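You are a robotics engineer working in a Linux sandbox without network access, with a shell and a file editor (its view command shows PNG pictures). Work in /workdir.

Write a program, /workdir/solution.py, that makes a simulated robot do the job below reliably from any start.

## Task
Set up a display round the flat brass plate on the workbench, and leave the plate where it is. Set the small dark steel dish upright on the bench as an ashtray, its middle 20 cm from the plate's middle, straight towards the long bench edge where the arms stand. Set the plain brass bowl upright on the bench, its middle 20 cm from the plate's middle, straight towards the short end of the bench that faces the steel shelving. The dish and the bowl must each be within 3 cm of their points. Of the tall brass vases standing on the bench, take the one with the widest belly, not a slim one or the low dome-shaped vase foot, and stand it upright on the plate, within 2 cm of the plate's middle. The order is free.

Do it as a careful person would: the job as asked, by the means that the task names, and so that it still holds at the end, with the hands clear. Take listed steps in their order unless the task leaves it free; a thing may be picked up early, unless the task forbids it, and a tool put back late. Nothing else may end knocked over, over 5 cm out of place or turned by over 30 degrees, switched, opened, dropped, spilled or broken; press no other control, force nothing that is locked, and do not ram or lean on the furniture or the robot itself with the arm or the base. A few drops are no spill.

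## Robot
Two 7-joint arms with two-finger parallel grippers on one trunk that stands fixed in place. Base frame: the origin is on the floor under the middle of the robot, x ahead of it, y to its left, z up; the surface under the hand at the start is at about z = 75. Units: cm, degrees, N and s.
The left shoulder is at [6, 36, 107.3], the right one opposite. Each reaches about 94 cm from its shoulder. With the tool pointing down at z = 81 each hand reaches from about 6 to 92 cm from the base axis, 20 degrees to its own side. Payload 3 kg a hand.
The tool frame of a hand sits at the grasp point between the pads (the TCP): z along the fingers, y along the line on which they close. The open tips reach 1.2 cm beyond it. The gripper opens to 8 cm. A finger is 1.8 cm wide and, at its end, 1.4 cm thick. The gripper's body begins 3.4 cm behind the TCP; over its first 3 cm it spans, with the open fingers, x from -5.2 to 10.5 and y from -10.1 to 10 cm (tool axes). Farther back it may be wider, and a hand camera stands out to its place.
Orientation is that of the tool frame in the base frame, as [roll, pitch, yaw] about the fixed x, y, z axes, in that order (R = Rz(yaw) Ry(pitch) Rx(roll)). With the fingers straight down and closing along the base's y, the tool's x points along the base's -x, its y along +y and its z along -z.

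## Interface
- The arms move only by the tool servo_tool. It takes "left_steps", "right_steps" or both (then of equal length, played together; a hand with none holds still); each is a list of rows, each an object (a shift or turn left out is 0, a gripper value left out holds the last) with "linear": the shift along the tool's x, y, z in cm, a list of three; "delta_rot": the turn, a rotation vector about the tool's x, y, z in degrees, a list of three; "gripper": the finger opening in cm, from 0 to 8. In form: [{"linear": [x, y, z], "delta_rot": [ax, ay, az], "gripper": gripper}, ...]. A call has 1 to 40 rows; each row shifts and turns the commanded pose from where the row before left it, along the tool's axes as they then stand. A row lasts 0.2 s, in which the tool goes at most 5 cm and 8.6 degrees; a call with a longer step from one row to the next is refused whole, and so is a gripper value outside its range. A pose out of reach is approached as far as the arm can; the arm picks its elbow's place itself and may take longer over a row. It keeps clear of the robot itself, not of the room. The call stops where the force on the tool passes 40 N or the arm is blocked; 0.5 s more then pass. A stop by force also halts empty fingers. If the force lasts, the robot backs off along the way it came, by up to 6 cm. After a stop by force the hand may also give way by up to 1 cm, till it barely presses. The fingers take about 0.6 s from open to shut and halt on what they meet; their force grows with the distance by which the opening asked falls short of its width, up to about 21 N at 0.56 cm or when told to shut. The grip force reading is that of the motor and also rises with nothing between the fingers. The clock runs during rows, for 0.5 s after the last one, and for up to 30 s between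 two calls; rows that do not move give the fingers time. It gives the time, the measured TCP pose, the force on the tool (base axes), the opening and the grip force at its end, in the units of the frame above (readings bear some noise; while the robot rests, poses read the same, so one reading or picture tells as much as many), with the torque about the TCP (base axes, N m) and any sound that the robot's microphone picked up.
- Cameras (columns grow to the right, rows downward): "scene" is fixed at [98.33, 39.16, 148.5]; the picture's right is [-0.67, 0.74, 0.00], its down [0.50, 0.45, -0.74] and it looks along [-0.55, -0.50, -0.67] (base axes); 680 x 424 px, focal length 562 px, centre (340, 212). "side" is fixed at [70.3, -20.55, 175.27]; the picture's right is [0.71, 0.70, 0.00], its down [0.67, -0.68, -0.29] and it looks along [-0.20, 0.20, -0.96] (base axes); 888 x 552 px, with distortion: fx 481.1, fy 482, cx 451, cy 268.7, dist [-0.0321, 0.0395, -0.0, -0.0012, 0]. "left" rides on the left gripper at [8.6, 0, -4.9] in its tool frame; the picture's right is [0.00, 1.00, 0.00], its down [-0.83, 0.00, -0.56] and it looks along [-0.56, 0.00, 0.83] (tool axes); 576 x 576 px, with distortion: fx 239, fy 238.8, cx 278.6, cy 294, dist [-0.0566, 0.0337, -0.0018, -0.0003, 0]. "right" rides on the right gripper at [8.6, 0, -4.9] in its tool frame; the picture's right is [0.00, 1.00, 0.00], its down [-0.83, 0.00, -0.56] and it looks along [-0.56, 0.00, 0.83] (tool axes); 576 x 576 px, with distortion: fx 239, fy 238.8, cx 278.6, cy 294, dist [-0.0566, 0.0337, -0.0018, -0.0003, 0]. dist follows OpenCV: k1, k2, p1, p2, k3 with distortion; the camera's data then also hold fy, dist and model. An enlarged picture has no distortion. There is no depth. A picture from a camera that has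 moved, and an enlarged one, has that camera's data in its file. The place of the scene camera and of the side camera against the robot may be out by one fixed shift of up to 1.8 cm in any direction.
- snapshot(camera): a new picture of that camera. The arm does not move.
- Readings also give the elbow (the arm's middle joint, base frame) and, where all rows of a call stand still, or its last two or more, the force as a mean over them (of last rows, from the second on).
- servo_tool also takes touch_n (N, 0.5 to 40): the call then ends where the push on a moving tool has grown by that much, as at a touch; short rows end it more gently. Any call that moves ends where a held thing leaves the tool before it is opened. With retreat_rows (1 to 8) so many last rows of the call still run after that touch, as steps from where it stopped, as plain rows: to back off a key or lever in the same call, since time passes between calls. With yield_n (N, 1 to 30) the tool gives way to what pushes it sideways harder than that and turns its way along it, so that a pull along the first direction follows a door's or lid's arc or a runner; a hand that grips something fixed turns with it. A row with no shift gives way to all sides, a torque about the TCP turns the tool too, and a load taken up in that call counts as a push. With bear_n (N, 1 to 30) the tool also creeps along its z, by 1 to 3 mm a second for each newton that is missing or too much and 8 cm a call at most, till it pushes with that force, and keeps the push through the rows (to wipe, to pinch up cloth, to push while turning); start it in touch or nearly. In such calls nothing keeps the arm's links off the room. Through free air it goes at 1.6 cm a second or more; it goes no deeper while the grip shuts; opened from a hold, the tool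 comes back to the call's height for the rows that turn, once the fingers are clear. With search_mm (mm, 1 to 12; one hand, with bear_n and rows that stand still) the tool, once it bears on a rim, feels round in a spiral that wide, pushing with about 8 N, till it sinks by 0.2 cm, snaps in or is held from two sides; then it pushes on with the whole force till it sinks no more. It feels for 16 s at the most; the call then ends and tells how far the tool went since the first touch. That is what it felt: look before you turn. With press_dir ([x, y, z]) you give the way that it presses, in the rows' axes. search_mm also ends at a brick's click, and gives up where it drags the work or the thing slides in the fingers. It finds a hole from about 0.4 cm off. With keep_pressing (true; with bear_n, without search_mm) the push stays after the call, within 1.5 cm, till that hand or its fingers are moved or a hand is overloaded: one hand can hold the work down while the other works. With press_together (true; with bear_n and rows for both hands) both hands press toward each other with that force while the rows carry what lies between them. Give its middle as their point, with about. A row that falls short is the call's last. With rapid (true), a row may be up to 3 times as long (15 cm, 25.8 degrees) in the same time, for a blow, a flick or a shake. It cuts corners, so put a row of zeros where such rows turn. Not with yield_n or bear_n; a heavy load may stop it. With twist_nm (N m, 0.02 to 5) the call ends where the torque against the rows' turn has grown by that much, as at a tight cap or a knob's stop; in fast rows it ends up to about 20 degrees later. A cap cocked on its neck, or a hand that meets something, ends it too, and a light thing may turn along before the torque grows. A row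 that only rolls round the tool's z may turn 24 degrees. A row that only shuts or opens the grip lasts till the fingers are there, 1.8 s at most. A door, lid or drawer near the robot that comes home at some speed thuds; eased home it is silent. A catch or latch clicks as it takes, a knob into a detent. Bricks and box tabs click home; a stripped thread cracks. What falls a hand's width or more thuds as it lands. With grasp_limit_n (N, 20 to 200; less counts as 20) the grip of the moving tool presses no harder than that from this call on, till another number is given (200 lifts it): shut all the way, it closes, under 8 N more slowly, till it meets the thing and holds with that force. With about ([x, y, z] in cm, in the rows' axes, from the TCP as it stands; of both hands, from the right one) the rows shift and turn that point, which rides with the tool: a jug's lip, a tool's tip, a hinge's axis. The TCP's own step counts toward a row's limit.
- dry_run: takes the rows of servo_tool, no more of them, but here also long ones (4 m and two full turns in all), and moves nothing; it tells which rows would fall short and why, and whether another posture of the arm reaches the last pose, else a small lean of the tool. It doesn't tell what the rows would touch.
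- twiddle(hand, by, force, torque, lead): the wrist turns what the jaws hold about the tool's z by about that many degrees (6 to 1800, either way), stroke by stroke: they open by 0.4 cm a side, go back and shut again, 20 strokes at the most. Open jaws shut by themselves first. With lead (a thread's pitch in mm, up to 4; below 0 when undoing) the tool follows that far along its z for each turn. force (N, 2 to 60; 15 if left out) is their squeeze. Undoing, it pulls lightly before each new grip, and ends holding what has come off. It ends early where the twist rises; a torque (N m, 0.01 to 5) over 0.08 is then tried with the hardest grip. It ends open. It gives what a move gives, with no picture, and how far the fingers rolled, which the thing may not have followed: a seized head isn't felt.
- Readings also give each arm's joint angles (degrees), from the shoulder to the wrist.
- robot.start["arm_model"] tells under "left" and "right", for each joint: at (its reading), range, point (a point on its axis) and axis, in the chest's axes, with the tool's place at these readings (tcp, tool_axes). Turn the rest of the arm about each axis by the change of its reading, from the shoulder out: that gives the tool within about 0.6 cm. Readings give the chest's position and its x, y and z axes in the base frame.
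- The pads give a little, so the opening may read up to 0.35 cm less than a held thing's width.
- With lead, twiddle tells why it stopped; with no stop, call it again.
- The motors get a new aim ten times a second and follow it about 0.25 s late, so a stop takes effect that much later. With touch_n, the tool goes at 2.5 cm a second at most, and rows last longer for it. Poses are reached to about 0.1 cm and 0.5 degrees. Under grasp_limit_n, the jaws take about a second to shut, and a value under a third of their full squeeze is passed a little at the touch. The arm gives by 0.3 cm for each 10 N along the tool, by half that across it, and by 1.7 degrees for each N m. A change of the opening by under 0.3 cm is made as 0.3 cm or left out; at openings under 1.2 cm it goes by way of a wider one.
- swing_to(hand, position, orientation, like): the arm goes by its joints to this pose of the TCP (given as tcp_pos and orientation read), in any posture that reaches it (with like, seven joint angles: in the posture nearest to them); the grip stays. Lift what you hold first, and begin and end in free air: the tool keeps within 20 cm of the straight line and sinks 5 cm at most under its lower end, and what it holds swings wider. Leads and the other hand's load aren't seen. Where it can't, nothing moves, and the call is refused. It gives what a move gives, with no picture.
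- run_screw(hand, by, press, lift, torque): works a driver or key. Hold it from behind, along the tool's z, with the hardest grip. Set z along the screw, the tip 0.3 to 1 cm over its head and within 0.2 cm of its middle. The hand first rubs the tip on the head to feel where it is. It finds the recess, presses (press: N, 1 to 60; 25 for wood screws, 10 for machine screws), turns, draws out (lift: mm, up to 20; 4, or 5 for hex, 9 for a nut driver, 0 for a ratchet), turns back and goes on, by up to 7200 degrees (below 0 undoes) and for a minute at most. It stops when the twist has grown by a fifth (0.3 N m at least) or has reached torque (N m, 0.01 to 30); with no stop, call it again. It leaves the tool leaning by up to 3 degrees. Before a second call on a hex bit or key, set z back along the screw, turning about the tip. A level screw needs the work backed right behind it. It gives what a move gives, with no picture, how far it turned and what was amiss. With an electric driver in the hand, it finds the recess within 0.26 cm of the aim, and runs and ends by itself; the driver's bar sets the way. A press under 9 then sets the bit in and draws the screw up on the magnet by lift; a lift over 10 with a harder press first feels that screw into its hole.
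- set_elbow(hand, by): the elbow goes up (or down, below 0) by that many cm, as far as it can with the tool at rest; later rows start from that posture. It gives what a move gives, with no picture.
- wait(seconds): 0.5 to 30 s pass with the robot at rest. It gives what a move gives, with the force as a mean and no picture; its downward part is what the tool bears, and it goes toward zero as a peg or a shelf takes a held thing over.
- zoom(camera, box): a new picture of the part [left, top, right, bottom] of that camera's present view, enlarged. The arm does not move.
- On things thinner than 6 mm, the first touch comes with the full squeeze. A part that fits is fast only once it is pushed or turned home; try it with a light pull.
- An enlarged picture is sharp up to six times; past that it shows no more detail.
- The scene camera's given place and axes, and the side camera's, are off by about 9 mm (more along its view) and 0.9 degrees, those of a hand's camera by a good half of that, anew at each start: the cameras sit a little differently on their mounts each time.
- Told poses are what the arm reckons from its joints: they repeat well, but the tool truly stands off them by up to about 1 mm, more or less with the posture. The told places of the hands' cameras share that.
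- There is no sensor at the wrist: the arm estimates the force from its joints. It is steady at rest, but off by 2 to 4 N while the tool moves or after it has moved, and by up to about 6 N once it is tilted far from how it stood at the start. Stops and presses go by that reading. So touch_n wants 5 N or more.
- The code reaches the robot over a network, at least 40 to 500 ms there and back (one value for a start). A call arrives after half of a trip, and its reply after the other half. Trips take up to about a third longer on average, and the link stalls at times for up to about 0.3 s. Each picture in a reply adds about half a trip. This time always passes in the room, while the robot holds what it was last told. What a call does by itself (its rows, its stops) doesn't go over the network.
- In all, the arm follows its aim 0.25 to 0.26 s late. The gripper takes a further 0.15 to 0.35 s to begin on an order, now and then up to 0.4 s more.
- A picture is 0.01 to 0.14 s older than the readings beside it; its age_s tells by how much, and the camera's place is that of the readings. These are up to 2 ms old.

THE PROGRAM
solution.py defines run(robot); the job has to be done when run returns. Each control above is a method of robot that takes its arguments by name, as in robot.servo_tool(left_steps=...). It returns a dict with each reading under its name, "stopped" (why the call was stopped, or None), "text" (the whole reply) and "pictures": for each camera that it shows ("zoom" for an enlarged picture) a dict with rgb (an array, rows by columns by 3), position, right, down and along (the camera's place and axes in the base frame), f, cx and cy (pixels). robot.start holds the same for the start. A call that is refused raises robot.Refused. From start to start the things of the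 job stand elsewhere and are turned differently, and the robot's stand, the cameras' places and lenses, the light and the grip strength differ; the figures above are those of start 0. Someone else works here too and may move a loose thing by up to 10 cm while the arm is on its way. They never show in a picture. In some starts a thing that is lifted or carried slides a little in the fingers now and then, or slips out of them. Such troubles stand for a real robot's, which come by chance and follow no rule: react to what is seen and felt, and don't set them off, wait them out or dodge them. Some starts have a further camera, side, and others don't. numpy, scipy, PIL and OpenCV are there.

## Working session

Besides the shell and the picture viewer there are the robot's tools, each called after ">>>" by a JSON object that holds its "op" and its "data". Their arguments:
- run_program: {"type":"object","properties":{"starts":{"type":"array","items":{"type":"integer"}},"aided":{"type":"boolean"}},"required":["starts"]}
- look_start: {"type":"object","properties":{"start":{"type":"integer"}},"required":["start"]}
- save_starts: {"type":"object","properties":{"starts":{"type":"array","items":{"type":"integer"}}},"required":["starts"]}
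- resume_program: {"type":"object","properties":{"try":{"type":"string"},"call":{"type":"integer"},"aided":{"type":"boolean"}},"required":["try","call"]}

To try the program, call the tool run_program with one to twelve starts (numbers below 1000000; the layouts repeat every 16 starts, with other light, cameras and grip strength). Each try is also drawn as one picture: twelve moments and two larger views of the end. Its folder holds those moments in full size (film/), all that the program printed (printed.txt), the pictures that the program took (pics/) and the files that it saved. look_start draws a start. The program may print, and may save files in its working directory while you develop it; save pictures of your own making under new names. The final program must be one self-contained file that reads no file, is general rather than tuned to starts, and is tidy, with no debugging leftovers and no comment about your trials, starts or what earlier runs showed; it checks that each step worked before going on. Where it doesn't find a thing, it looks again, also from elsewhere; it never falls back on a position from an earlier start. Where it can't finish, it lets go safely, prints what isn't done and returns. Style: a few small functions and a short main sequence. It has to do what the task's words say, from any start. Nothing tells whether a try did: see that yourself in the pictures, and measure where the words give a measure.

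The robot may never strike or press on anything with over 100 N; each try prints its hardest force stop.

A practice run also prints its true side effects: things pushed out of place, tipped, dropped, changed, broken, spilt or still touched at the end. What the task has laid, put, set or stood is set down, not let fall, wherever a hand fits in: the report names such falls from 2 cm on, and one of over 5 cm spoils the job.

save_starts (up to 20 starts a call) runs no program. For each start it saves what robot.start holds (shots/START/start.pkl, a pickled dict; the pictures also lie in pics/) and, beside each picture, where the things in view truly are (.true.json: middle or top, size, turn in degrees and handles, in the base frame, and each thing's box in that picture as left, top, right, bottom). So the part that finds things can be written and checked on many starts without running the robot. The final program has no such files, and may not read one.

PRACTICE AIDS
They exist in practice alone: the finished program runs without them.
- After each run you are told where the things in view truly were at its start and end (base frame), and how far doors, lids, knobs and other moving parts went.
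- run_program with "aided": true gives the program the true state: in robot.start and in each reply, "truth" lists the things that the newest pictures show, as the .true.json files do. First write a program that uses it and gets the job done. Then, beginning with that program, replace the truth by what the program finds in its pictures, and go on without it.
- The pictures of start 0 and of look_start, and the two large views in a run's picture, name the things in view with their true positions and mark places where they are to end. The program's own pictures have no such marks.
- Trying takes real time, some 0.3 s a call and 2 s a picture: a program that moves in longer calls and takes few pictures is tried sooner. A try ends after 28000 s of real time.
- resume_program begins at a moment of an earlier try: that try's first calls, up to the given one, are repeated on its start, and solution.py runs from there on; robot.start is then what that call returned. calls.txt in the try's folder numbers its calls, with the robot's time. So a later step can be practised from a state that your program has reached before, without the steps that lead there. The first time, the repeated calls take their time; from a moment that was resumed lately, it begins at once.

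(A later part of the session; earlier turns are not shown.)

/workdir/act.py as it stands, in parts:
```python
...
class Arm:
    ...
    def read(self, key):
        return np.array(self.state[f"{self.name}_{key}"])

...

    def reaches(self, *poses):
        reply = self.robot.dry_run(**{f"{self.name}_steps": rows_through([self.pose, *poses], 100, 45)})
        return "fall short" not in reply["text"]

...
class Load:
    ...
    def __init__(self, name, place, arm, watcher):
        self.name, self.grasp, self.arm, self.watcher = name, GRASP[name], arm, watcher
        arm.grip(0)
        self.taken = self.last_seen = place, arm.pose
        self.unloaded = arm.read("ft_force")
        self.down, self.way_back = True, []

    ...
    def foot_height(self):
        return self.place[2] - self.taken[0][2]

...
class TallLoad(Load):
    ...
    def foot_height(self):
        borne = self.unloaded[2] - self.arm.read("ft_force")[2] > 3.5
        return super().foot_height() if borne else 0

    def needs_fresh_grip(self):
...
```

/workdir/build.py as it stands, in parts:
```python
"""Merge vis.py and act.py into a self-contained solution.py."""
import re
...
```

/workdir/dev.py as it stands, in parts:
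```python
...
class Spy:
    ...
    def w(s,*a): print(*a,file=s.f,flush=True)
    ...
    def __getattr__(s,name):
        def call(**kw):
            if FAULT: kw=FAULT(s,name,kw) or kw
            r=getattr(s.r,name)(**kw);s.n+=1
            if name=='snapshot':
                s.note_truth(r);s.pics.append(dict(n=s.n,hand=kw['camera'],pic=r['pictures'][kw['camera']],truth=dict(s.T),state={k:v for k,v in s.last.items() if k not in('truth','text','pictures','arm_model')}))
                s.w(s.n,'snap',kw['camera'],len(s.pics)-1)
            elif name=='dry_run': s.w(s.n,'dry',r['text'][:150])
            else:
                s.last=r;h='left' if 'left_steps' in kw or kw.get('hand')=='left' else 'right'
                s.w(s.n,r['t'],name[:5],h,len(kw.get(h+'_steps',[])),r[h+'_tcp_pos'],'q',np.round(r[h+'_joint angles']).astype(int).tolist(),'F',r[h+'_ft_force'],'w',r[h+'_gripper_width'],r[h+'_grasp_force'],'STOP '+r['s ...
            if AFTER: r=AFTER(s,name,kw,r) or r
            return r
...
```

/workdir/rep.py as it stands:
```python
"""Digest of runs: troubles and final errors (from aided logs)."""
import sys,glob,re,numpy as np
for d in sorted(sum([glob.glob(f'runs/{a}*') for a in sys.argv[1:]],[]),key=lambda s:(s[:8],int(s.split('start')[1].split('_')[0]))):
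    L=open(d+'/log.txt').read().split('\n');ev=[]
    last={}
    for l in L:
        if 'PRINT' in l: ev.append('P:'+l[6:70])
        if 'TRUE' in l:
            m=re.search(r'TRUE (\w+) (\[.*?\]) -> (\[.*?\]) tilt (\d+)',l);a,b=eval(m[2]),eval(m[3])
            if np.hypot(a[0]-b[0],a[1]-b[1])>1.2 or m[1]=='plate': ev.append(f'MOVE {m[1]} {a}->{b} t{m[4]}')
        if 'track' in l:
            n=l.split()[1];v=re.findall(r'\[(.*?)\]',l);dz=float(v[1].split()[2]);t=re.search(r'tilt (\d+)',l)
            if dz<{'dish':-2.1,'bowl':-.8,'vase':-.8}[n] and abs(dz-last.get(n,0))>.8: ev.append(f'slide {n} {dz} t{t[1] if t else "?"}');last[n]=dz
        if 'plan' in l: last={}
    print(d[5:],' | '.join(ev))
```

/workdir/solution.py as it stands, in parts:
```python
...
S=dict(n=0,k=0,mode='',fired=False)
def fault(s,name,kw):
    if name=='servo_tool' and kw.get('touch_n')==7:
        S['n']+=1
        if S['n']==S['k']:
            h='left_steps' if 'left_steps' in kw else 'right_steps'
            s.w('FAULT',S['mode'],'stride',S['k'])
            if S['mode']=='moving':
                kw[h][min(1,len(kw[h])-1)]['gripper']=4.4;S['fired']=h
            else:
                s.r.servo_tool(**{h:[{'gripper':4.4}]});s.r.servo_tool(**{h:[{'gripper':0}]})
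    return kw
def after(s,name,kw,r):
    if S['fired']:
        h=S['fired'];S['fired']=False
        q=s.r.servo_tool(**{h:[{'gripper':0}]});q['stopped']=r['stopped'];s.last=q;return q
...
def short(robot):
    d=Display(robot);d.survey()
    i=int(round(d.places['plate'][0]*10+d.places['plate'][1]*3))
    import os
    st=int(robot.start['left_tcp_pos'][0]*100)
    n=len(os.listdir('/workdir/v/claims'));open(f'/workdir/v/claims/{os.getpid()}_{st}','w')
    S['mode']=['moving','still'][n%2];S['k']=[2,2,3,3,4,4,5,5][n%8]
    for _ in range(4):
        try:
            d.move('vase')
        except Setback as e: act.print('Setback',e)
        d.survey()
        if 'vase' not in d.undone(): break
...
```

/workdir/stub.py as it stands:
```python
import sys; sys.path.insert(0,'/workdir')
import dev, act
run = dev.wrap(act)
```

```bash
cd /workdir && for f in runs/018*/log.txt; do echo == $f; awk '/FAULT/{f=1} f' $f | grep -v -E "snap|miss|dry|find|via" | sed -E 's/ q \[[^]]*\]//; s/STOP stopped in (row [0-9]+).*/STOP \1/' | cut -c1-150 | head -9; done
```

```text
== runs/018_start0/log.txt
FAULT moving stride 4
42 57.0 servo right 4 [62.57, -3.12, 102.51] F [-1.0, -0.8, 0.2] w 4.42 0.0 STOP row 2
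    track vase [62.79 -3.16 77.37 -0.77 -0.56] 0.57 [ 0.2  -0.19 -3.73 -0.85 -0.48] ERR [-0.16 -0.15  0.22] tilt 1
 [57.65  2.93]] [np.float64(6.3), np.float64(13.2), np.float64(-7.0)]
45 62.3 servo right 5 [62.53, -3.03, 105.72] F [-1.1, 0.1, -12.1] w 3.13 21.1 
46 65.1 servo right 4 [59.16, 0.9, 105.7] F [-1.0, 0.1, -10.2] w 3.13 20.9 
    track vase [59.42  0.96 80.53 -0.31 -0.54] 0.53 [ 0.2  -0.04 -3.72 -0.38 -0.44] ERR [-0.12 -0.15  0.18] tilt 1
49 69.3 servo right 4 [55.63, 5.02, 105.74] F [0.4, 0.2, -10.0] w 3.13 20.8 
    track vase [56.05  4.98 80.5  -0.46 -1.01] 0.54 [ 0.29 -0.14 -3.79 -0.51 -0.71] ERR [-0.13 -0.2   0.15] tilt 1
== runs/018_start1/log.txt
FAULT still stride 3
39 70.6 servo right 4 [72.42, -13.16, 102.32] F [0.3, 1.3, -1.0] w 3.29 41.4 
    track vase [ 71.52 -14.03  75.38  -0.94   1.06] 0.66 [-0.84 -1.03 -5.51 -1.1   0.77] ERR [-0.09  0.13  0.23] tilt 1
PRINT The vase has slid down in the fingers and is taken anew.
42 73.9 servo right 1 [72.18, -13.49, 102.39] F [0.1, 2.2, -1.2] w 3.29 42.5 
43 75.7 servo right 16 [72.09, -13.46, 102.14] F [-2.2, 0.3, 0.8] w 3.19 38.5 STOP row 4
44 77.5 servo right 31 [72.1, -13.43, 102.14] F [-2.7, 0.1, 1.0] w 3.19 38.2 STOP row 4
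    short 6.15
    track vase [ 71.35 -14.19  75.28  -0.47   0.61] 0.65 [-0.8  -0.91 -5.43 -0.58  0.61] ERR [-0.08  0.03  0.23] tilt 1
== runs/018_start12/log.txt
FAULT still stride 4
42 56.2 servo right 4 [68.29, 3.22, 102.62] F [-0.8, -3.5, -0.2] w 3.46 28.8 
    track vase [68.04  1.53 76.95 -3.89  1.22] 0.53 [-0.32 -1.57 -4.12 -3.31  1.39] ERR [-0.53  0.99  1.46] tilt 7
45 59.3 servo right 5 [68.24, 3.27, 105.89] F [-0.5, -1.0, -11.8] w 3.47 29.0 
46 62.1 servo right 4 [65.17, 7.82, 105.85] F [0.0, -1.7, -10.5] w 3.47 29.2 
      TRUE plate [62.0, 12.7, 76.0] -> [58.6, 17.5, 76.8] tilt 6 [74.2, 79.4]
    track vase [66.92  4.58 78.85 -6.26 -3.44] 0.66 [ 1.71 -3.33 -5.44 -6.23 -3.34] ERR [ 0.08 -0.21  0.08] tilt 6
49 66.4 servo right 4 [62.14, 12.4, 105.89] F [0.2, -2.3, -10.4] w 3.47 28.6 
      TRUE plate [58.6, 17.5, 76.8] -> [55.3, 21.8, 76.8] tilt 6 [74.2, 79.4]
== runs/018_start17/log.txt
FAULT still stride 2
36 58.6 servo right 4 [75.3, -17.9, 102.39] F [-2.9, 0.7, -3.3] w 3.35 24.9 
    track vase [ 74.46 -18.98  75.43  -1.38   1.12] 0.56 [-0.87 -1.13 -5.48 -1.37  1.14] ERR [0.07 0.1  0.27] tilt 1
PRINT The vase has slid down in the fingers and is taken anew.
39 61.8 servo right 1 [74.91, -18.33, 102.46] F [-3.1, 2.7, -3.5] w 3.35 24.2 
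40 63.4 servo right 17 [74.98, -18.43, 102.22] F [-4.3, 0.7, 0.6] w 3.25 24.8 STOP row 4
41 65.0 servo right 31 [74.92, -18.45, 102.22] F [-4.6, 0.5, 1.0] w 3.22 24.3 STOP row 4
    short 6.18
    track vase [ 74.21 -19.35  75.4   -1.16   0.89] 0.56 [-0.89 -0.95 -5.33 -1.13  1.3 ] ERR [0.05 0.07 0.35] tilt 1
== runs/018_start19/log.txt
FAULT moving stride 2
36 47.1 servo right 4 [70.45, -3.78, 102.6] F [-0.4, -2.5, 1.5] w 4.42 0.2 STOP row 2
    track vase [69.82 -4.64 75.32 -1.25  1.21] 0.65 [-0.55 -1.02 -5.82 -1.38  1.15] ERR [-0.05  0.    0.26] tilt 1
 [64.48  5.58]] [np.float64(5.7), np.float64(20.6), np.float64(-7.0)]
PRINT The vase has slid down in the fingers and is taken anew.
39 51.7 servo right 1 [70.2, -4.11, 102.59] F [0.7, -1.5, -1.1] w 3.5 28.4 
40 53.1 servo right 17 [70.17, -4.2, 102.23] F [-0.3, -3.7, 2.0] w 3.37 28.0 STOP row 4
41 54.6 servo right 31 [70.12, -4.24, 102.15] F [-0.8, -1.9, 1.5] w 3.33 28.0 STOP row 5
    short 6.09
== runs/018_start3/log.txt
FAULT moving stride 3
39 56.4 servo right 4 [68.13, 0.4, 102.74] F [-1.1, -1.1, 3.2] w 4.35 0.0 STOP row 2
    track vase [68.32  0.83 77.43  0.3  -0.33] 0.71 [ 0.15  0.44 -3.75  0.3  -0.34] ERR [-0.07 -0.05  0.27] tilt 0
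 [64.64  8.12]] [np.float64(9.4), np.float64(21.9), np.float64(-7.0)]
42 61.7 servo right 5 [68.13, 0.47, 105.9] F [0.6, 0.0, -6.9] w 3.01 22.5 
43 64.6 servo right 4 [65.67, 5.36, 105.87] F [0.4, -0.7, -6.8] w 3.01 22.0 
    track vase [65.6   5.46 80.58 -0.35  0.34] 0.74 [-0.09  0.14 -3.78 -0.38  0.23] ERR [-0.1  -0.04  0.23] tilt 1
46 69.0 servo right 4 [63.19, 10.13, 105.93] F [0.1, -0.3, -8.6] w 3.01 22.1 
    track vase [63.19 10.18 80.7  -0.67  0.03] 0.73 [-0.04  0.01 -3.72 -0.89 -0.04] ERR [-0.1   0.06  0.34] tilt 1
== runs/018_start6/log.txt
FAULT still stride 5
45 65.8 servo right 4 [69.57, 7.35, 102.38] F [-1.0, -3.0, -3.4] w 3.0 39.4 
    track vase [69.82  6.32 77.21 -3.42 -0.18] 0.78 [ 0.33 -0.96 -3.75 -3.14 -0.32] ERR [-0.03 -0.05  0.23] tilt 4
48 68.9 servo right 5 [69.54, 7.41, 105.78] F [-1.5, -2.7, -10.2] w 3.0 38.9 
49 70.8 servo right 2 [68.5, 9.77, 105.81] F [-0.4, -4.3, -9.4] w 3.0 38.9 
    track vase [68.9   8.6  80.56 -3.87 -0.53] 0.77 [ 0.44 -1.25 -3.83 -3.97 -0.56] ERR [-0.04 -0.05  0.17] tilt 4
52 73.2 servo right 1 [68.47, 9.72, 105.85] F [-1.2, -3.4, -9.9] w 3.0 38.9 
53 74.1 servo right 1 [68.21, 9.73, 105.8] F [0.4, -2.7, -9.1] w 3.0 38.8 
54 77.8 servo right 24 [68.24, 9.71, 100.96] F [-1.7, -2.8, -3.6] w 3.0 38.8 STOP row 15
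== runs/018_start8/log.txt
FAULT moving stride 5
45 59.5 servo right 4 [62.78, -3.95, 102.62] F [-0.4, 3.9, 2.1] w 4.39 1.0 STOP row 2
46 62.7 servo right 1 [62.83, -4.02, 102.54] F [-0.3, 2.0, 0.3] w 8.0 0.0 
47 64.9 servo right 8 [58.94, -16.95, 106.11] F [0.3, 0.2, -0.6] w 8.0 0.0 
PRINT Setback the vase has left the fingers
48 66.3 servo right 4 [58.99, -16.95, 119.14] F [-0.9, -1.4, 1.0] w 8.0 0.1 
50 69.8 servo right 13 [46.0, -22.14, 121.11] F [-0.3, 0.0, 0.5] w 8.0 0.0 
52 72.0 servo left 7 [45.96, 21.95, 121.16] F [-0.8, 0.6, -0.1] w 8.0 0.1 
      TRUE vase [63.7, -5.1, 96.6] -> [50.0, 20.3, 79.5] tilt 95 [71.4, 87.5]
```

```bash
cd /workdir && cp solution.py faulttest2.py && python3 - <<'E'
s=open('act.py').read()
def rep(a,b):
    global s
    assert s.count(a)==1,(s.count(a),a)
    s=s.replace(a,b)
rep('''        borne = self.unloaded[2] - self.arm.read("ft_force")[2] > 3.5
        return super().foot_height() if borne else 0
''','''        """Without its weight on the hand it stands on something, whatever the pictures say."""
        return super().foot_height() if self.arm.weigh() - self.unloaded > 3.5 else 0
''')
rep('''        self.unloaded = arm.read("ft_force")
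''','''        self.unloaded = arm.weigh()
''')
rep('''    def reaches(self, *poses):''','''    def weigh(self):
        self.state = self.robot.wait(seconds=0.5)
        return -self.read("ft_force")[2]

    def reaches(self, *poses):''')
open('act.py','w').write(s)
d=open('dev.py').read()
d=d.replace("""h='left' if 'left_steps' in kw or kw.get('hand')=='left' else 'right'""","""h=s.h=getattr(s,'h','left') if name=='wait' else 'left' if 'left_steps' in kw or kw.get('hand')=='left' else 'right'""")
open('dev.py','w').write(d)
t=open('faulttest2.py').read()
a=t.index('def fault');b=t.index('def after')
t=t[:a]+'''def fault(s,name,kw):
    if name=='wait':
        S['n']+=1
        if S['n']==S['k']+1 and S['mode']=='still':
            s.w('FAULT',S['mode'],'stride',S['k']);h=s.h+'_steps'
            s.r.servo_tool(**{h:[{'gripper':4.1}]});s.r.servo_tool(**{h:[{'gripper':0}]})
    return kw
'''+t[b:]
t=t.replace("S['mode']=['moving','still'][n%2];S['k']=[2,2,3,3,4,4,5,5][n%8]","S['mode']='still';S['k']=[4,4,3,3][n%4]")
open('solution.py','w').write(t)
E
rm -rf v/claims; mkdir -p v/claims
```

```text
(no output)
```

>>> {"op": "run_program", "data": {"starts": [12,28,6,8], "aided": true}}

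```text
start 12: the program ran to its end; ended at 95 s after 75 calls; force stops 0; side effects: none; picture: runs/019_start12/film.png
truly, at the start (base frame, cm): dark steel dish middle [37.7, -19.7, 76.1], turned -175.0 degrees; workbench left end top [52.0, 3.0, 75.0], turned -90.0 degrees; plain brass bowl middle [52.0, -19.0, 78.0], turned -90.0 degrees; wide brass vase middle [80.2, -14.6, 90.6], turned -96.0 degrees; plain brass plate middle [62.1, 12.6, 76.0], turned -90.0 degrees; red-banded punch middle [46.1, -32.7, 81.9], turned 45.0 degrees; blue-banded punch middle [46.5, -37.1, 81.9], turned 88.0 degrees; green-banded punch middle [46.5, -41.3, 81.9], turned 143.0 degrees; wooden punch block middle [46.5, -39.0, 77.7], turned -90.0 degrees; wooden-handled scriber middle [54.6, -41.8, 75.6], turned -87.0 degrees
truly, at the end (base frame, cm): dark steel dish middle [37.7, -19.7, 76.1], turned -175.0 degrees; workbench left end top [52.0, 3.0, 75.0], turned -90.0 degrees; plain brass bowl middle [52.0, -19.0, 78.0], turned -90.0 degrees; wide brass vase middle [61.9, 12.7, 91.0], turned -80.0 degrees; plain brass plate middle [62.1, 12.6, 76.0], turned -90.0 degrees; red-banded punch middle [46.1, -32.7, 81.9], turned 45.0 degrees; blue-banded punch middle [46.5, -37.1, 81.9], turned 88.0 degrees; green-banded punch middle [46.5, -41.3, 81.9], turned 143.0 degrees

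start 28: the program ran to its end; ended at 100 s after 74 calls; force stops 1, the hardest at 40 N; side effects: none; picture: runs/019_start28/film.png
truly, at the start (base frame, cm): dark steel dish middle [37.7, -19.7, 76.1], turned -175.0 degrees; workbench left end top [52.0, 3.0, 75.0], turned -90.0 degrees; plain brass bowl middle [52.0, -19.0, 78.0], turned -90.0 degrees; wide brass vase middle [80.2, -14.6, 90.6], turned -96.0 degrees; plain brass plate middle [62.1, 12.6, 76.0], turned -90.0 degrees; red-banded punch middle [46.1, -32.7, 81.9], turned 45.0 degrees; blue-banded punch middle [46.5, -37.1, 81.9], turned 88.0 degrees; green-banded punch middle [46.5, -41.3, 81.9], turned 143.0 degrees; wooden punch block middle [46.5, -39.0, 77.7], turned -90.0 degrees; wooden-handled scriber middle [54.6, -41.8, 75.6], turned -87.0 degrees; large brass vase foot middle [82.4, -42.8, 84.8], turned -70.0 degrees
truly, at the end (base frame, cm): dark steel dish middle [37.7, -19.7, 76.1], turned -175.0 degrees; workbench left end top [52.0, 3.0, 75.0], turned -90.0 degrees; plain brass bowl middle [52.0, -19.0, 78.0], turned -90.0 degrees; wide brass vase middle [62.2, 13.0, 91.0], turned -71.0 degrees; plain brass plate middle [62.1, 12.6, 76.0], turned -90.0 degrees; red-banded punch middle [46.1, -32.7, 81.9], turned 45.0 degrees; blue-banded punch middle [46.5, -37.1, 81.9], turned 88.0 degrees; green-banded punch middle [46.5, -41.3, 81.9], turned 143.0 degrees

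start 6: the program ran to its end; ended at 103 s after 74 calls; force stops 0; side effects: none; picture: runs/019_start6/film.png
truly, at the start (base frame, cm): dark steel dish middle [43.8, 13.5, 76.1], turned 48.0 degrees; workbench left end top [57.0, 3.0, 75.0], turned -90.0 degrees; plain brass bowl middle [45.5, -8.6, 78.0], turned 90.0 degrees; wide brass vase middle [80.9, -17.0, 90.6], turned -161.0 degrees; plain brass plate middle [68.5, 9.9, 76.0], turned -90.0 degrees; red-banded punch middle [51.1, -32.7, 81.9], turned 45.0 degrees; blue-banded punch middle [51.5, -37.1, 81.9], turned 88.0 degrees; green-banded punch middle [51.5, -41.3, 81.9], turned 143.0 degrees; wooden punch block middle [51.5, -39.0, 77.7], turned -90.0 degrees; wooden-handled scriber middle [59.6, -41.8, 75.6], turned -87.0 degrees
truly, at the end (base frame, cm): dark steel dish middle [43.8, 13.5, 76.1], turned 48.0 degrees; workbench left end top [57.0, 3.0, 75.0], turned -90.0 degrees; plain brass bowl middle [45.5, -8.6, 78.0], turned 90.0 degrees; wide brass vase middle [68.4, 10.1, 91.0], turned -138.0 degrees; plain brass plate middle [68.5, 9.9, 76.0], turned -90.0 degrees; red-banded punch middle [51.1, -32.7, 81.9], turned 45.0 degrees; blue-banded punch middle [51.5, -37.1, 81.9], turned 88.0 degrees; green-banded punch middle [51.5, -41.3, 81.9], turned 143.0 degrees

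start 8: the program ran to its end; ended at 95 s after 74 calls; force stops 0; side effects: none; picture: runs/019_start8/film.png
truly, at the start (base frame, cm): dark steel dish middle [37.7, -27.8, 76.1], turned 3.0 degrees; workbench left end top [52.0, -7.0, 75.0], turned -90.0 degrees; plain brass bowl middle [56.0, -30.7, 78.0], turned -83.0 degrees; wide brass vase middle [73.8, -24.5, 90.6], turned -33.0 degrees; plain brass plate middle [59.9, 1.8, 76.0], turned -90.0 degrees; red-banded punch middle [46.1, -42.7, 81.9], turned 45.0 degrees; blue-banded punch middle [46.5, -47.1, 81.9], turned 88.0 degrees; green-banded punch middle [46.5, -51.3, 81.9], turned 143.0 degrees; wooden punch block middle [46.5, -49.0, 77.7], turned -90.0 degrees; wooden-handled scriber middle [54.6, -51.8, 75.6], turned -87.0 degrees
truly, at the end (base frame, cm): dark steel dish middle [37.7, -27.8, 76.1], turned 3.0 degrees; workbench left end top [52.0, -7.0, 75.0], turned -90.0 degrees; plain brass bowl middle [56.0, -30.7, 78.0], turned -83.0 degrees; wide brass vase middle [59.8, 2.1, 91.0], turned -2.0 degrees; plain brass plate middle [59.9, 1.8, 76.0], turned -90.0 degrees; red-banded punch middle [46.1, -42.7, 81.9], turned 45.0 degrees
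```

```bash
cd /workdir && for f in runs/019*/log.txt; do echo == $f; grep -m1 " wait " $f | sed -E 's/ q \[[^]]*\]//'; awk '/FAULT/{f=1} f' $f | grep -v -E "snap|miss|dry|find|via" | sed -E 's/ q \[[^]]*\]//; s/STOP stopped in (row [0-9]+).*/STOP \1/' | cut -c1-150 | head -9; done
```

```text
== runs/019_start12/log.txt
30 36.1 wait right 0 [80.12, -14.83, 96.56] F [-4.3, 0.6, -0.3] w 3.74 29.7 
FAULT still stride 4
46 59.8 wait right 0 [71.15, -1.24, 102.54] F [-2.1, -0.3, -3.1] w 3.34 30.3 
47 62.2 servo right 5 [71.16, -1.18, 105.84] F [-1.5, -0.2, -8.6] w 3.33 30.0 
48 65.0 servo right 4 [68.08, 3.4, 105.83] F [-1.2, -1.3, -9.2] w 3.33 30.0 
    track vase [67.43  1.88 78.81 -2.29  1.18] 0.68 [-0.7  -1.45 -5.53 -1.89  1.1 ] ERR [0.05 0.1  0.14] tilt 2
51 67.4 wait right 0 [68.11, 3.35, 105.82] F [-1.5, -1.5, -9.1] w 3.33 30.1 
52 70.2 servo right 4 [64.98, 7.97, 105.78] F [-0.1, -1.8, -8.1] w 3.31 30.0 
    track vase [64.1   6.93 78.96 -1.47  1.92] 0.69 [-0.9  -1.22 -5.32 -1.71  1.76] ERR [0.02 0.23 0.4 ] tilt 1
55 72.6 wait right 0 [64.99, 7.96, 105.79] F [-0.2, -1.8, -8.1] w 3.31 29.9 
== runs/019_start28/log.txt
30 38.6 wait right 0 [80.19, -14.74, 96.67] F [-3.2, 1.5, -2.2] w 3.78 32.3 
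FAULT still stride 3
42 57.9 wait right 0 [74.19, -5.62, 102.57] F [0.1, -3.0, -1.5] w 3.6 32.3 
43 59.6 servo right 5 [74.26, -5.6, 105.88] F [-2.1, -1.5, -12.0] w 3.6 31.7 
44 62.5 servo right 4 [71.09, -1.09, 105.94] F [-0.3, 0.4, -9.2] w 3.6 31.8 
    track vase [70.54 -2.13 78.59 -1.66  1.08] 0.58 [-0.44 -0.92 -5.76 -1.38  0.65] ERR [0.14 0.02 0.13] tilt 1
47 65.1 wait right 0 [71.11, -1.12, 105.94] F [-0.4, 0.2, -8.9] w 3.6 31.9 
48 68.0 servo right 4 [68.01, 3.52, 105.91] F [-0.2, 0.3, -8.2] w 3.6 31.9 
    track vase [67.9   2.29 78.47 -1.67  0.12] 0.62 [-0.18 -1.09 -5.85 -1.35  0.15] ERR [ 0.13 -0.15  0.01] tilt 1
51 70.8 wait right 0 [68.02, 3.5, 105.91] F [-0.2, 0.5, -8.2] w 3.6 31.9 
== runs/019_start6/log.txt
30 41.3 wait right 0 [80.76, -17.15, 96.58] F [0.0, -4.5, 0.3] w 3.66 39.3 
FAULT still stride 3
42 62.0 wait right 0 [76.34, -7.23, 102.46] F [-1.7, -3.6, -4.7] w 3.48 39.3 
43 64.8 servo right 4 [73.94, -2.41, 102.5] F [0.5, -4.1, -4.6] w 3.44 39.3 
    track vase [73.73 -3.57 75.29 -1.8   0.23] 0.66 [-0.33 -1.22 -5.76 -1.72  0.46] ERR [-0.    0.12  0.13] tilt 2
46 67.5 wait right 0 [73.93, -2.42, 102.49] F [0.6, -4.0, -4.0] w 3.44 39.1 
47 69.2 servo right 5 [74.02, -2.41, 105.75] F [-1.4, -2.7, -9.9] w 3.44 39.1 
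48 72.0 servo right 4 [71.76, 2.49, 105.76] F [-0.5, -3.0, -8.8] w 3.44 39.3 
    track vase [71.67  2.01 78.5  -0.22  0.08] 0.68 [-0.15 -0.64 -5.81 -0.41  0.14] ERR [-0.01 -0.03  0.15] tilt 0
51 74.8 wait right 0 [71.77, 2.46, 105.76] F [-0.7, -3.0, -8.7] w 3.44 39.3 
== runs/019_start8/log.txt
30 38.4 wait right 0 [73.53, -24.84, 96.64] F [1.1, -1.3, 1.1] w 3.7 34.0 
FAULT still stride 4
46 61.8 wait right 0 [66.06, -10.45, 102.62] F [-0.9, 0.0, 0.9] w 3.1 33.8 
47 63.4 servo right 5 [66.06, -10.37, 105.91] F [-0.5, 0.6, -8.1] w 3.1 34.1 
48 66.2 servo right 4 [63.55, -5.52, 105.92] F [0.1, -1.5, -7.7] w 3.1 34.2 
    track vase [63.49 -5.47 80.6  -0.44  0.18] 0.6 [-0.14 -0.11 -3.8  -0.53  0.23] ERR [-0.06 -0.25  0.25] tilt 0
51 68.8 wait right 0 [63.56, -5.56, 105.91] F [0.4, -1.4, -7.5] w 3.1 34.0 
52 71.5 servo right 4 [61.06, -0.79, 105.92] F [1.2, -0.1, -7.8] w 3.1 33.8 
    track vase [60.97 -0.94 80.58 -0.84  0.13] 0.63 [-0.12 -0.33 -3.82 -0.96  0.08] ERR [-0.09 -0.31  0.13] tilt 0
55 74.1 wait right 0 [61.08, -0.77, 105.87] F [1.4, 0.6, -7.5] w 3.1 33.9 
```

```bash
cd /workdir && awk '/FAULT/{f=1} f' runs/019_start28/log.txt | grep -v -E "snap|miss|dry|find|via" | sed -E 's/ q \[[^]]*\]//' | cut -c1-250 | sed -n 10,34p
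```

```text
52 73.7 servo right 4 [65.04, 8.06, 105.89] F [-0.6, -0.5, -10.9] w 3.6 32.0 
    track vase [64.68  7.1  78.56 -1.29  0.62] 0.62 [-0.28 -0.98 -5.74 -1.36  0.27] ERR [ 0.05 -0.05  0.1 ] tilt 1
55 76.4 wait right 0 [65.06, 8.03, 105.9] F [-0.6, -0.6, -10.9] w 3.6 31.7 
56 79.5 servo right 4 [62.06, 12.65, 105.88] F [1.0, 0.7, -9.6] w 3.6 32.0 
    track vase [61.75 11.16 78.57 -2.34  0.64] 0.69 [-0.24 -1.31 -5.72 -1.88  0.29] ERR [ 0.12 -0.1   0.11] tilt 1
59 82.0 servo right 2 [62.15, 13.47, 105.94] F [0.2, -0.8, -9.3] w 3.6 32.1 
60 84.8 servo right 24 [62.1, 13.47, 102.73] F [0.5, 1.1, -9.4] w 3.42 32.3 STOP stopped in row 11 (right hand): the force on the tool changed by as much as was asked; the commanded pose now lies on the row's line, as far along as the tool g
61 86.3 servo right 31 [62.15, 13.49, 102.67] F [0.5, -0.2, -4.8] w 3.42 32.0 STOP stopped in row 4 (right hand): the force on the tool changed by as much as was asked; the commanded pose now lies on the row's line, as far along as the tool go
    short 6.08
    track vase [62.2  12.75 75.55 -0.75 -0.05] 0.73 [ 0.07 -0.48 -5.53 -0.07 -0.28] ERR [ 0.08 -0.05  0.1 ] tilt 0
64 89.4 servo right 1 [62.09, 13.42, 102.66] F [-0.6, -0.3, -0.6] w 7.99 0.1 
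65 91.5 servo right 7 [59.81, 0.18, 106.33] F [-0.4, -0.8, -1.9] w 7.99 0.1 
66 93.0 servo right 4 [59.81, 0.14, 119.12] F [-0.4, 0.8, -2.4] w 7.99 0.1 
68 96.8 servo right 14 [45.92, -22.0, 121.1] F [0.6, -1.0, 0.6] w 7.99 0.0 
70 99.1 servo left 7 [45.97, 22.0, 121.07] F [-0.6, 0.5, 0.4] w 7.99 0.1 
    survey dish [-0.07  0.17] plate [-0.09  0.08] vase [-0.01  0.08] bowl [-0.12  0.14]
cpu 21.303302465999998
```

```bash
cd /workdir && sed -i 's/self.unloaded > 3.5/self.unloaded > 4.5/' act.py && cp stub.py solution.py
```

```text
(no output)
```

>>> {"op": "run_program", "data": {"starts": [500000,500001,500002,500003,500004,500005,500006,500007,500008,500009,500010,500011], "aided": true}}

```text
start 500000: the program ran to its end; ended at 209 s after 157 calls; force stops 0; side effects: none; picture: runs/020_start500000/film.png
truly, at the start (base frame, cm): dark steel dish middle [37.3, -9.2, 76.1], turned -96.0 degrees; workbench left end top [47.0, -2.0, 75.0], turned -90.0 degrees; plain brass bowl middle [55.5, -20.1, 78.0], turned -99.0 degrees; wide brass vase middle [74.3, -16.8, 90.6], turned 146.0 degrees; plain brass plate middle [55.0, 6.2, 76.0], turned -90.0 degrees; red-banded punch middle [41.1, -37.7, 81.9], turned 45.0 degrees; blue-banded punch middle [41.5, -42.1, 81.9], turned 88.0 degrees; green-banded punch middle [41.5, -46.3, 81.9], turned 143.0 degrees; wooden-handled scriber middle [49.6, -46.8, 75.6], turned -87.0 degrees; wooden punch block middle [41.5, -44.0, 77.7], turned -90.0 degrees; large brass vase foot middle [77.4, -47.8, 84.8], turned -70.0 degrees
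truly, at the end (base frame, cm): dark steel dish middle [35.0, 6.1, 76.1], turned -102.0 degrees; workbench left end top [47.0, -2.0, 75.0], turned -90.0 degrees; plain brass bowl middle [54.8, 26.1, 78.0], turned -108.0 degrees; wide brass vase middle [55.0, 6.3, 91.0], turned 163.0 degrees; plain brass plate middle [55.0, 6.2, 76.0], turned -90.0 degrees; red-banded punch middle [41.1, -37.7, 81.9], turned 45.0 degrees; blue-banded punch middle [41.5, -42.1, 81.9], turned 88.0 degrees

start 500001: the program ran to its end; ended at 253 s after 179 calls; force stops 0; side effects: none; picture: runs/020_start500001/film.png
truly, at the start (base frame, cm): dark steel dish middle [41.1, -4.8, 76.1], turned 162.0 degrees; workbench left end top [52.0, -7.0, 75.0], turned -90.0 degrees; plain brass bowl middle [46.9, -27.4, 78.0], turned -171.0 degrees; wide brass vase middle [80.8, -27.3, 90.6], turned 2.0 degrees; plain brass plate middle [64.4, 1.2, 76.0], turned -90.0 degrees; red-banded punch middle [46.1, -42.7, 81.9], turned 45.0 degrees; blue-banded punch middle [46.5, -47.1, 81.9], turned 88.0 degrees; green-banded punch middle [46.5, -51.3, 81.9], turned 143.0 degrees; wooden punch block middle [46.5, -49.0, 77.7], turned -90.0 degrees; wooden-handled scriber middle [54.6, -51.8, 75.6], turned -87.0 degrees
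truly, at the end (base frame, cm): dark steel dish middle [44.3, 0.0, 76.1], turned 154.0 degrees; workbench left end top [52.0, -7.0, 75.0], turned -90.0 degrees; plain brass bowl middle [64.1, 21.1, 78.0], turned -164.0 degrees; wide brass vase middle [64.1, 1.0, 91.0], turned 32.0 degrees; plain brass plate middle [64.4, 1.2, 76.0], turned -90.0 degrees; red-banded punch middle [46.1, -42.7, 81.9], turned 45.0 degrees
Setback: the left hand did not get there (stopped in row 5 (left hand): the held thing left the tool; the commanded pose is now the measured one)

start 500002: the program ran to its end; ended at 226 s after 153 calls; force stops 0; side effects: none; picture: runs/020_start500002/film.png
truly, at the start (base frame, cm): dark steel dish middle [41.0, -13.0, 76.1], turned -90.0 degrees; workbench left end top [52.0, -2.0, 75.0], turned -90.0 degrees; plain brass bowl middle [52.0, -24.0, 78.0], turned -90.0 degrees; wide brass vase middle [72.1, -15.5, 90.6], turned -15.0 degrees; plain brass plate middle [63.0, 7.0, 76.0], turned -90.0 degrees; red-banded punch middle [46.1, -37.7, 81.9], turned 45.0 degrees; blue-banded punch middle [46.5, -42.1, 81.9], turned 88.0 degrees; green-banded punch middle [46.5, -46.3, 81.9], turned 143.0 degrees; wooden-handled scriber middle [54.6, -46.8, 75.6], turned -87.0 degrees; wooden punch block middle [46.5, -44.0, 77.7], turned -90.0 degrees; large brass vase foot middle [82.4, -47.8, 84.8], turned -70.0 degrees
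truly, at the end (base frame, cm): dark steel dish middle [42.7, 6.0, 76.1], turned -94.0 degrees; workbench left end top [52.0, -2.0, 75.0], turned -90.0 degrees; plain brass bowl middle [62.8, 27.0, 78.0], turned -92.0 degrees; wide brass vase middle [63.0, 7.1, 91.0], turned 6.0 degrees; plain brass plate middle [63.0, 7.0, 76.0], turned -90.0 degrees; red-banded punch middle [46.1, -37.7, 81.9], turned 45.0 degrees; blue-banded punch middle [46.5, -42.1, 81.9], turned 88.0 degrees

start 500003: the program ran to its end; ended at 286 s after 210 calls; force stops 0; side effects: none; picture: runs/020_start500003/film.png
truly, at the start (base frame, cm): dark steel dish middle [40.7, -15.7, 76.1], turned -2.0 degrees; workbench left end top [52.0, 3.0, 75.0], turned -90.0 degrees; plain brass bowl middle [57.7, -17.9, 78.0], turned -83.0 degrees; wide brass vase middle [74.0, -10.4, 90.6], turned -163.0 degrees; plain brass plate middle [62.6, 11.6, 76.0], turned -90.0 degrees; red-banded punch middle [46.1, -32.7, 81.9], turned 45.0 degrees; blue-banded punch middle [46.5, -37.1, 81.9], turned 88.0 degrees; green-banded punch middle [46.5, -41.3, 81.9], turned 143.0 degrees; wooden punch block middle [46.5, -39.0, 77.7], turned -90.0 degrees; wooden-handled scriber middle [54.6, -41.8, 75.6], turned -87.0 degrees
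truly, at the end (base frame, cm): dark steel dish middle [43.0, 11.2, 76.1], turned -5.0 degrees; workbench left end top [52.0, 3.0, 75.0], turned -90.0 degrees; plain brass bowl middle [62.8, 31.4, 78.0], turned -108.0 degrees; wide brass vase middle [62.7, 11.6, 91.0], turned -139.0 degrees; plain brass plate middle [62.6, 11.6, 76.0], turned -90.0 degrees; red-banded punch middle [46.1, -32.7, 81.9], turned 45.0 degrees; blue-banded punch middle [46.5, -37.1, 81.9], turned 88.0 degrees; green-banded punch middle [46.5, -41.3, 81.9], turned 143.0 degrees
Setback: the left hand did not get there (stopped in row 8 (left hand): the held thing left the tool; the commanded pose is now the measured one)
Setback: the left hand did not get there (stopped in row 5 (left hand): the held thing left the tool; the commanded pose is now the measured one)

start 500004: the program ran to its end; ended at 218 s after 148 calls; force stops 0; side effects: none; picture: runs/020_start500004/film.png
truly, at the start (base frame, cm): dark steel dish middle [37.6, -15.6, 76.1], turned -180.0 degrees; workbench left end top [52.0, -2.0, 75.0], turned -90.0 degrees; plain brass bowl middle [52.0, -24.0, 78.0], turned -90.0 degrees; wide brass vase middle [74.7, -22.9, 90.6], turned 174.0 degrees; plain brass plate middle [60.4, -4.3, 76.0], turned -90.0 degrees; red-banded punch middle [46.1, -37.7, 81.9], turned 45.0 degrees; blue-banded punch middle [46.5, -42.1, 81.9], turned 88.0 degrees; green-banded punch middle [46.5, -46.3, 81.9], turned 143.0 degrees; wooden punch block middle [46.5, -44.0, 77.7], turned -90.0 degrees; wooden-handled scriber middle [54.6, -46.8, 75.6], turned -87.0 degrees
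truly, at the end (base frame, cm): dark steel dish middle [40.4, -4.8, 76.1], turned -180.0 degrees; workbench left end top [52.0, -2.0, 75.0], turned -90.0 degrees; plain brass bowl middle [60.2, 15.8, 78.0], turned -109.0 degrees; wide brass vase middle [60.3, -3.9, 91.0], turned -165.0 degrees; plain brass plate middle [60.4, -4.3, 76.0], turned -90.0 degrees; red-banded punch middle [46.1, -37.7, 81.9], turned 45.0 degrees; blue-banded punch middle [46.5, -42.1, 81.9], turned 88.0 degrees

start 500005: the program ran to its end; ended at 245 s after 145 calls; force stops 0; side effects: none; picture: runs/020_start500005/film.png
truly, at the start (base frame, cm): dark steel dish middle [47.2, 3.3, 76.1], turned 48.0 degrees; workbench left end top [57.0, -2.0, 75.0], turned -90.0 degrees; plain brass bowl middle [46.8, -21.8, 78.0], turned 100.0 degrees; wide brass vase middle [79.0, -13.2, 90.6], turned -28.0 degrees; plain brass plate middle [70.5, 6.0, 76.0], turned -90.0 degrees; red-banded punch middle [51.1, -37.7, 81.9], turned 45.0 degrees; blue-banded punch middle [51.5, -42.1, 81.9], turned 88.0 degrees; green-banded punch middle [51.5, -46.3, 81.9], turned 143.0 degrees; wooden punch block middle [51.5, -44.0, 77.7], turned -90.0 degrees
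truly, at the end (base frame, cm): dark steel dish middle [50.6, 5.9, 76.1], turned 50.0 degrees; workbench left end top [57.0, -2.0, 75.0], turned -90.0 degrees; plain brass bowl middle [70.5, 26.1, 78.0], turned 82.0 degrees; wide brass vase middle [70.3, 6.1, 91.0], turned -18.0 degrees; plain brass plate middle [70.5, 6.0, 76.0], turned -90.0 degrees; red-banded punch middle [51.1, -37.7, 81.9], turned 45.0 degrees; blue-banded punch middle [51.5, -42.1, 81.9], turned 88.0 degrees

start 500006: the program ran to its end; ended at 182 s after 147 calls; force stops 0; side effects: none; picture: runs/020_start500006/film.png
truly, at the start (base frame, cm): dark steel dish middle [43.8, 13.5, 76.1], turned 48.0 degrees; workbench left end top [57.0, 3.0, 75.0], turned -90.0 degrees; plain brass bowl middle [45.5, -8.6, 78.0], turned 90.0 degrees; wide brass vase middle [80.9, -17.0, 90.6], turned -161.0 degrees; plain brass plate middle [68.5, 9.9, 76.0], turned -90.0 degrees; red-banded punch middle [51.1, -32.7, 81.9], turned 45.0 degrees; blue-banded punch middle [51.5, -37.1, 81.9], turned 88.0 degrees; green-banded punch middle [51.5, -41.3, 81.9], turned 143.0 degrees
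truly, at the end (base frame, cm): dark steel dish middle [48.5, 9.7, 76.1], turned 44.0 degrees; workbench left end top [57.0, 3.0, 75.0], turned -90.0 degrees; plain brass bowl middle [68.7, 29.9, 78.0], turned 91.0 degrees; wide brass vase middle [68.5, 10.1, 91.0], turned -139.0 degrees; plain brass plate middle [68.5, 9.9, 76.0], turned -90.0 degrees; red-banded punch middle [51.1, -32.7, 81.9], turned 45.0 degrees; blue-banded punch middle [51.5, -37.1, 81.9], turned 88.0 degrees; green-banded punch middle [51.5, -41.3, 81.9], turned 143.0 degrees

start 500007: the program ran to its end; ended at 182 s after 146 calls; force stops 0; side effects: none; picture: runs/020_start500007/film.png
truly, at the start (base frame, cm): dark steel dish middle [34.8, -2.5, 76.1], turned 156.0 degrees; workbench left end top [47.0, -2.0, 75.0], turned -90.0 degrees; plain brass bowl middle [47.0, -24.0, 78.0], turned -90.0 degrees; wide brass vase middle [72.2, -18.7, 90.6], turned 180.0 degrees; plain brass plate middle [58.2, 0.2, 76.0], turned -90.0 degrees; red-banded punch middle [41.1, -37.7, 81.9], turned 45.0 degrees; blue-banded punch middle [41.5, -42.1, 81.9], turned 88.0 degrees; green-banded punch middle [41.5, -46.3, 81.9], turned 143.0 degrees; wooden punch block middle [41.5, -44.0, 77.7], turned -90.0 degrees; wooden-handled scriber middle [49.6, -46.8, 75.6], turned -87.0 degrees
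truly, at the end (base frame, cm): dark steel dish middle [38.5, -0.8, 76.1], turned 154.0 degrees; workbench left end top [47.0, -2.0, 75.0], turned -90.0 degrees; plain brass bowl middle [58.1, 20.3, 78.0], turned -108.0 degrees; wide brass vase middle [58.3, 0.4, 91.0], turned -161.0 degrees; plain brass plate middle [58.2, 0.2, 76.0], turned -90.0 degrees; red-banded punch middle [41.1, -37.7, 81.9], turned 45.0 degrees; blue-banded punch middle [41.5, -42.1, 81.9], turned 88.0 degrees

start 500008: the program ran to its end; ended at 234 s after 160 calls; force stops 0; side effects: none; picture: runs/020_start500008/film.png
truly, at the start (base frame, cm): dark steel dish middle [37.7, -27.8, 76.1], turned 2.0 degrees; workbench left end top [52.0, -7.0, 75.0], turned -90.0 degrees; plain brass bowl middle [56.0, -30.7, 78.0], turned -83.0 degrees; wide brass vase middle [73.8, -24.5, 90.6], turned -33.0 degrees; plain brass plate middle [59.9, 1.8, 76.0], turned -90.0 degrees; red-banded punch middle [46.1, -42.7, 81.9], turned 45.0 degrees; blue-banded punch middle [46.5, -47.1, 81.9], turned 88.0 degrees; green-banded punch middle [46.5, -51.3, 81.9], turned 143.0 degrees; wooden punch block middle [46.5, -49.0, 77.7], turned -90.0 degrees; wooden-handled scriber middle [54.6, -51.8, 75.6], turned -87.0 degrees
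truly, at the end (base frame, cm): dark steel dish middle [39.8, 1.4, 76.1], turned 1.0 degrees; workbench left end top [52.0, -7.0, 75.0], turned -90.0 degrees; plain brass bowl middle [59.7, 21.8, 78.0], turned -108.0 degrees; wide brass vase middle [59.9, 2.0, 91.0], turned -2.0 degrees; plain brass plate middle [59.9, 1.8, 76.0], turned -90.0 degrees; red-banded punch middle [46.1, -42.7, 81.9], turned 45.0 degrees

start 500009: the program ran to its end; ended at 191 s after 154 calls; force stops 0; side effects: none; picture: runs/020_start500009/film.png
truly, at the start (base frame, cm): dark steel dish middle [43.2, -11.1, 76.1], turned -92.0 degrees; workbench left end top [52.0, -2.0, 75.0], turned -90.0 degrees; plain brass bowl middle [57.3, -20.2, 78.0], turned 86.0 degrees; wide brass vase middle [72.1, -17.0, 90.6], turned -86.0 degrees; plain brass plate middle [63.5, 5.9, 76.0], turned -90.0 degrees; red-banded punch middle [46.1, -37.7, 81.9], turned 45.0 degrees; blue-banded punch middle [46.5, -42.1, 81.9], turned 88.0 degrees; green-banded punch middle [46.5, -46.3, 81.9], turned 143.0 degrees; wooden punch block middle [46.5, -44.0, 77.7], turned -90.0 degrees; wooden-handled scriber middle [54.6, -46.8, 75.6], turned -87.0 degrees
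truly, at the end (base frame, cm): dark steel dish middle [43.2, 5.2, 76.1], turned -98.0 degrees; workbench left end top [52.0, -2.0, 75.0], turned -90.0 degrees; plain brass bowl middle [63.5, 26.0, 78.0], turned 79.0 degrees; wide brass vase middle [63.2, 5.7, 91.0], turned -65.0 degrees; plain brass plate middle [63.5, 5.9, 76.0], turned -90.0 degrees; red-banded punch middle [46.1, -37.7, 81.9], turned 45.0 degrees; blue-banded punch middle [46.5, -42.1, 81.9], turned 88.0 degrees

start 500010: the program ran to its end; ended at 191 s after 143 calls; force stops 0; side effects: none; picture: runs/020_start500010/film.png
truly, at the start (base frame, cm): dark steel dish middle [48.5, 13.7, 76.1], turned 60.0 degrees; workbench left end top [57.0, 3.0, 75.0], turned -90.0 degrees; plain brass bowl middle [57.0, -19.0, 78.0], turned -90.0 degrees; wide brass vase middle [76.5, -16.3, 90.6], turned 58.0 degrees; plain brass plate middle [70.6, 3.7, 76.0], turned -90.0 degrees; red-banded punch middle [51.1, -32.7, 81.9], turned 45.0 degrees; blue-banded punch middle [51.5, -37.1, 81.9], turned 88.0 degrees; green-banded punch middle [51.5, -41.3, 81.9], turned 143.0 degrees; wooden punch block middle [51.5, -39.0, 77.7], turned -90.0 degrees; wooden-handled scriber middle [59.6, -41.8, 75.6], turned -87.0 degrees
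truly, at the end (base frame, cm): dark steel dish middle [50.6, 3.4, 76.1], turned 56.0 degrees; workbench left end top [57.0, 3.0, 75.0], turned -90.0 degrees; plain brass bowl middle [70.6, 23.8, 78.0], turned -108.0 degrees; wide brass vase middle [70.5, 3.6, 91.0], turned 69.0 degrees; plain brass plate middle [70.6, 3.7, 76.0], turned -90.0 degrees; red-banded punch middle [51.1, -32.7, 81.9], turned 45.0 degrees; blue-banded punch middle [51.5, -37.1, 81.9], turned 88.0 degrees; green-banded punch middle [51.5, -41.3, 81.9], turned 143.0 degrees

start 500011: the program ran to its end; ended at 211 s after 147 calls; force stops 0; side effects: none; picture: runs/020_start500011/film.png
truly, at the start (base frame, cm): dark steel dish middle [32.7, -1.0, 76.1], turned -82.0 degrees; workbench left end top [47.0, -2.0, 75.0], turned -90.0 degrees; plain brass bowl middle [47.0, -24.0, 78.0], turned -90.0 degrees; wide brass vase middle [62.6, -15.9, 90.6], turned 137.0 degrees; plain brass plate middle [56.7, 4.0, 76.0], turned -90.0 degrees; red-banded punch middle [41.1, -37.7, 81.9], turned 45.0 degrees; blue-banded punch middle [41.5, -42.1, 81.9], turned 88.0 degrees; green-banded punch middle [41.5, -46.3, 81.9], turned 143.0 degrees; wooden-handled scriber middle [49.6, -46.8, 75.6], turned -87.0 degrees; large brass vase foot middle [77.4, -47.8, 84.8], turned -70.0 degrees; wooden punch block middle [41.5, -44.0, 77.7], turned -90.0 degrees
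truly, at the end (base frame, cm): dark steel dish middle [36.4, 2.7, 76.1], turned -80.0 degrees; workbench left end top [47.0, -2.0, 75.0], turned -90.0 degrees; plain brass bowl middle [56.4, 23.9, 78.0], turned -108.0 degrees; wide brass vase middle [56.7, 4.3, 91.0], turned 155.0 degrees; plain brass plate middle [56.7, 4.0, 76.0], turned -90.0 degrees; red-banded punch middle [41.1, -37.7, 81.9], turned 45.0 degrees; blue-banded punch middle [41.5, -42.1, 81.9], turned 88.0 degrees
```

```bash
cd /workdir && python3 rep.py 020; grep -h -E "SHIFTED|swing" runs/020*/log.txt
```

```text
020_start500000 
020_start500001 P:Setback: the left hand did not get there (stopped in row 5 (left | MOVE dish [41.0, -4.6, 78.9]->[43.6, 0.3, 76.1] t0
020_start500002 
020_start500003 P:Setback: the left hand did not get there (stopped in row 8 (left | MOVE dish [41.6, -3.0, 79.5]->[42.2, 5.2, 76.1] t0 | P:Setback: the left hand did not get there (stopped in row 5 (left | MOVE dish [41.9, 5.6, 78.9]->[42.7, 10.8, 76.1] t0
020_start500004 
020_start500005 
020_start500006 
020_start500007 
020_start500008 
020_start500009 
020_start500010 
020_start500011 
```

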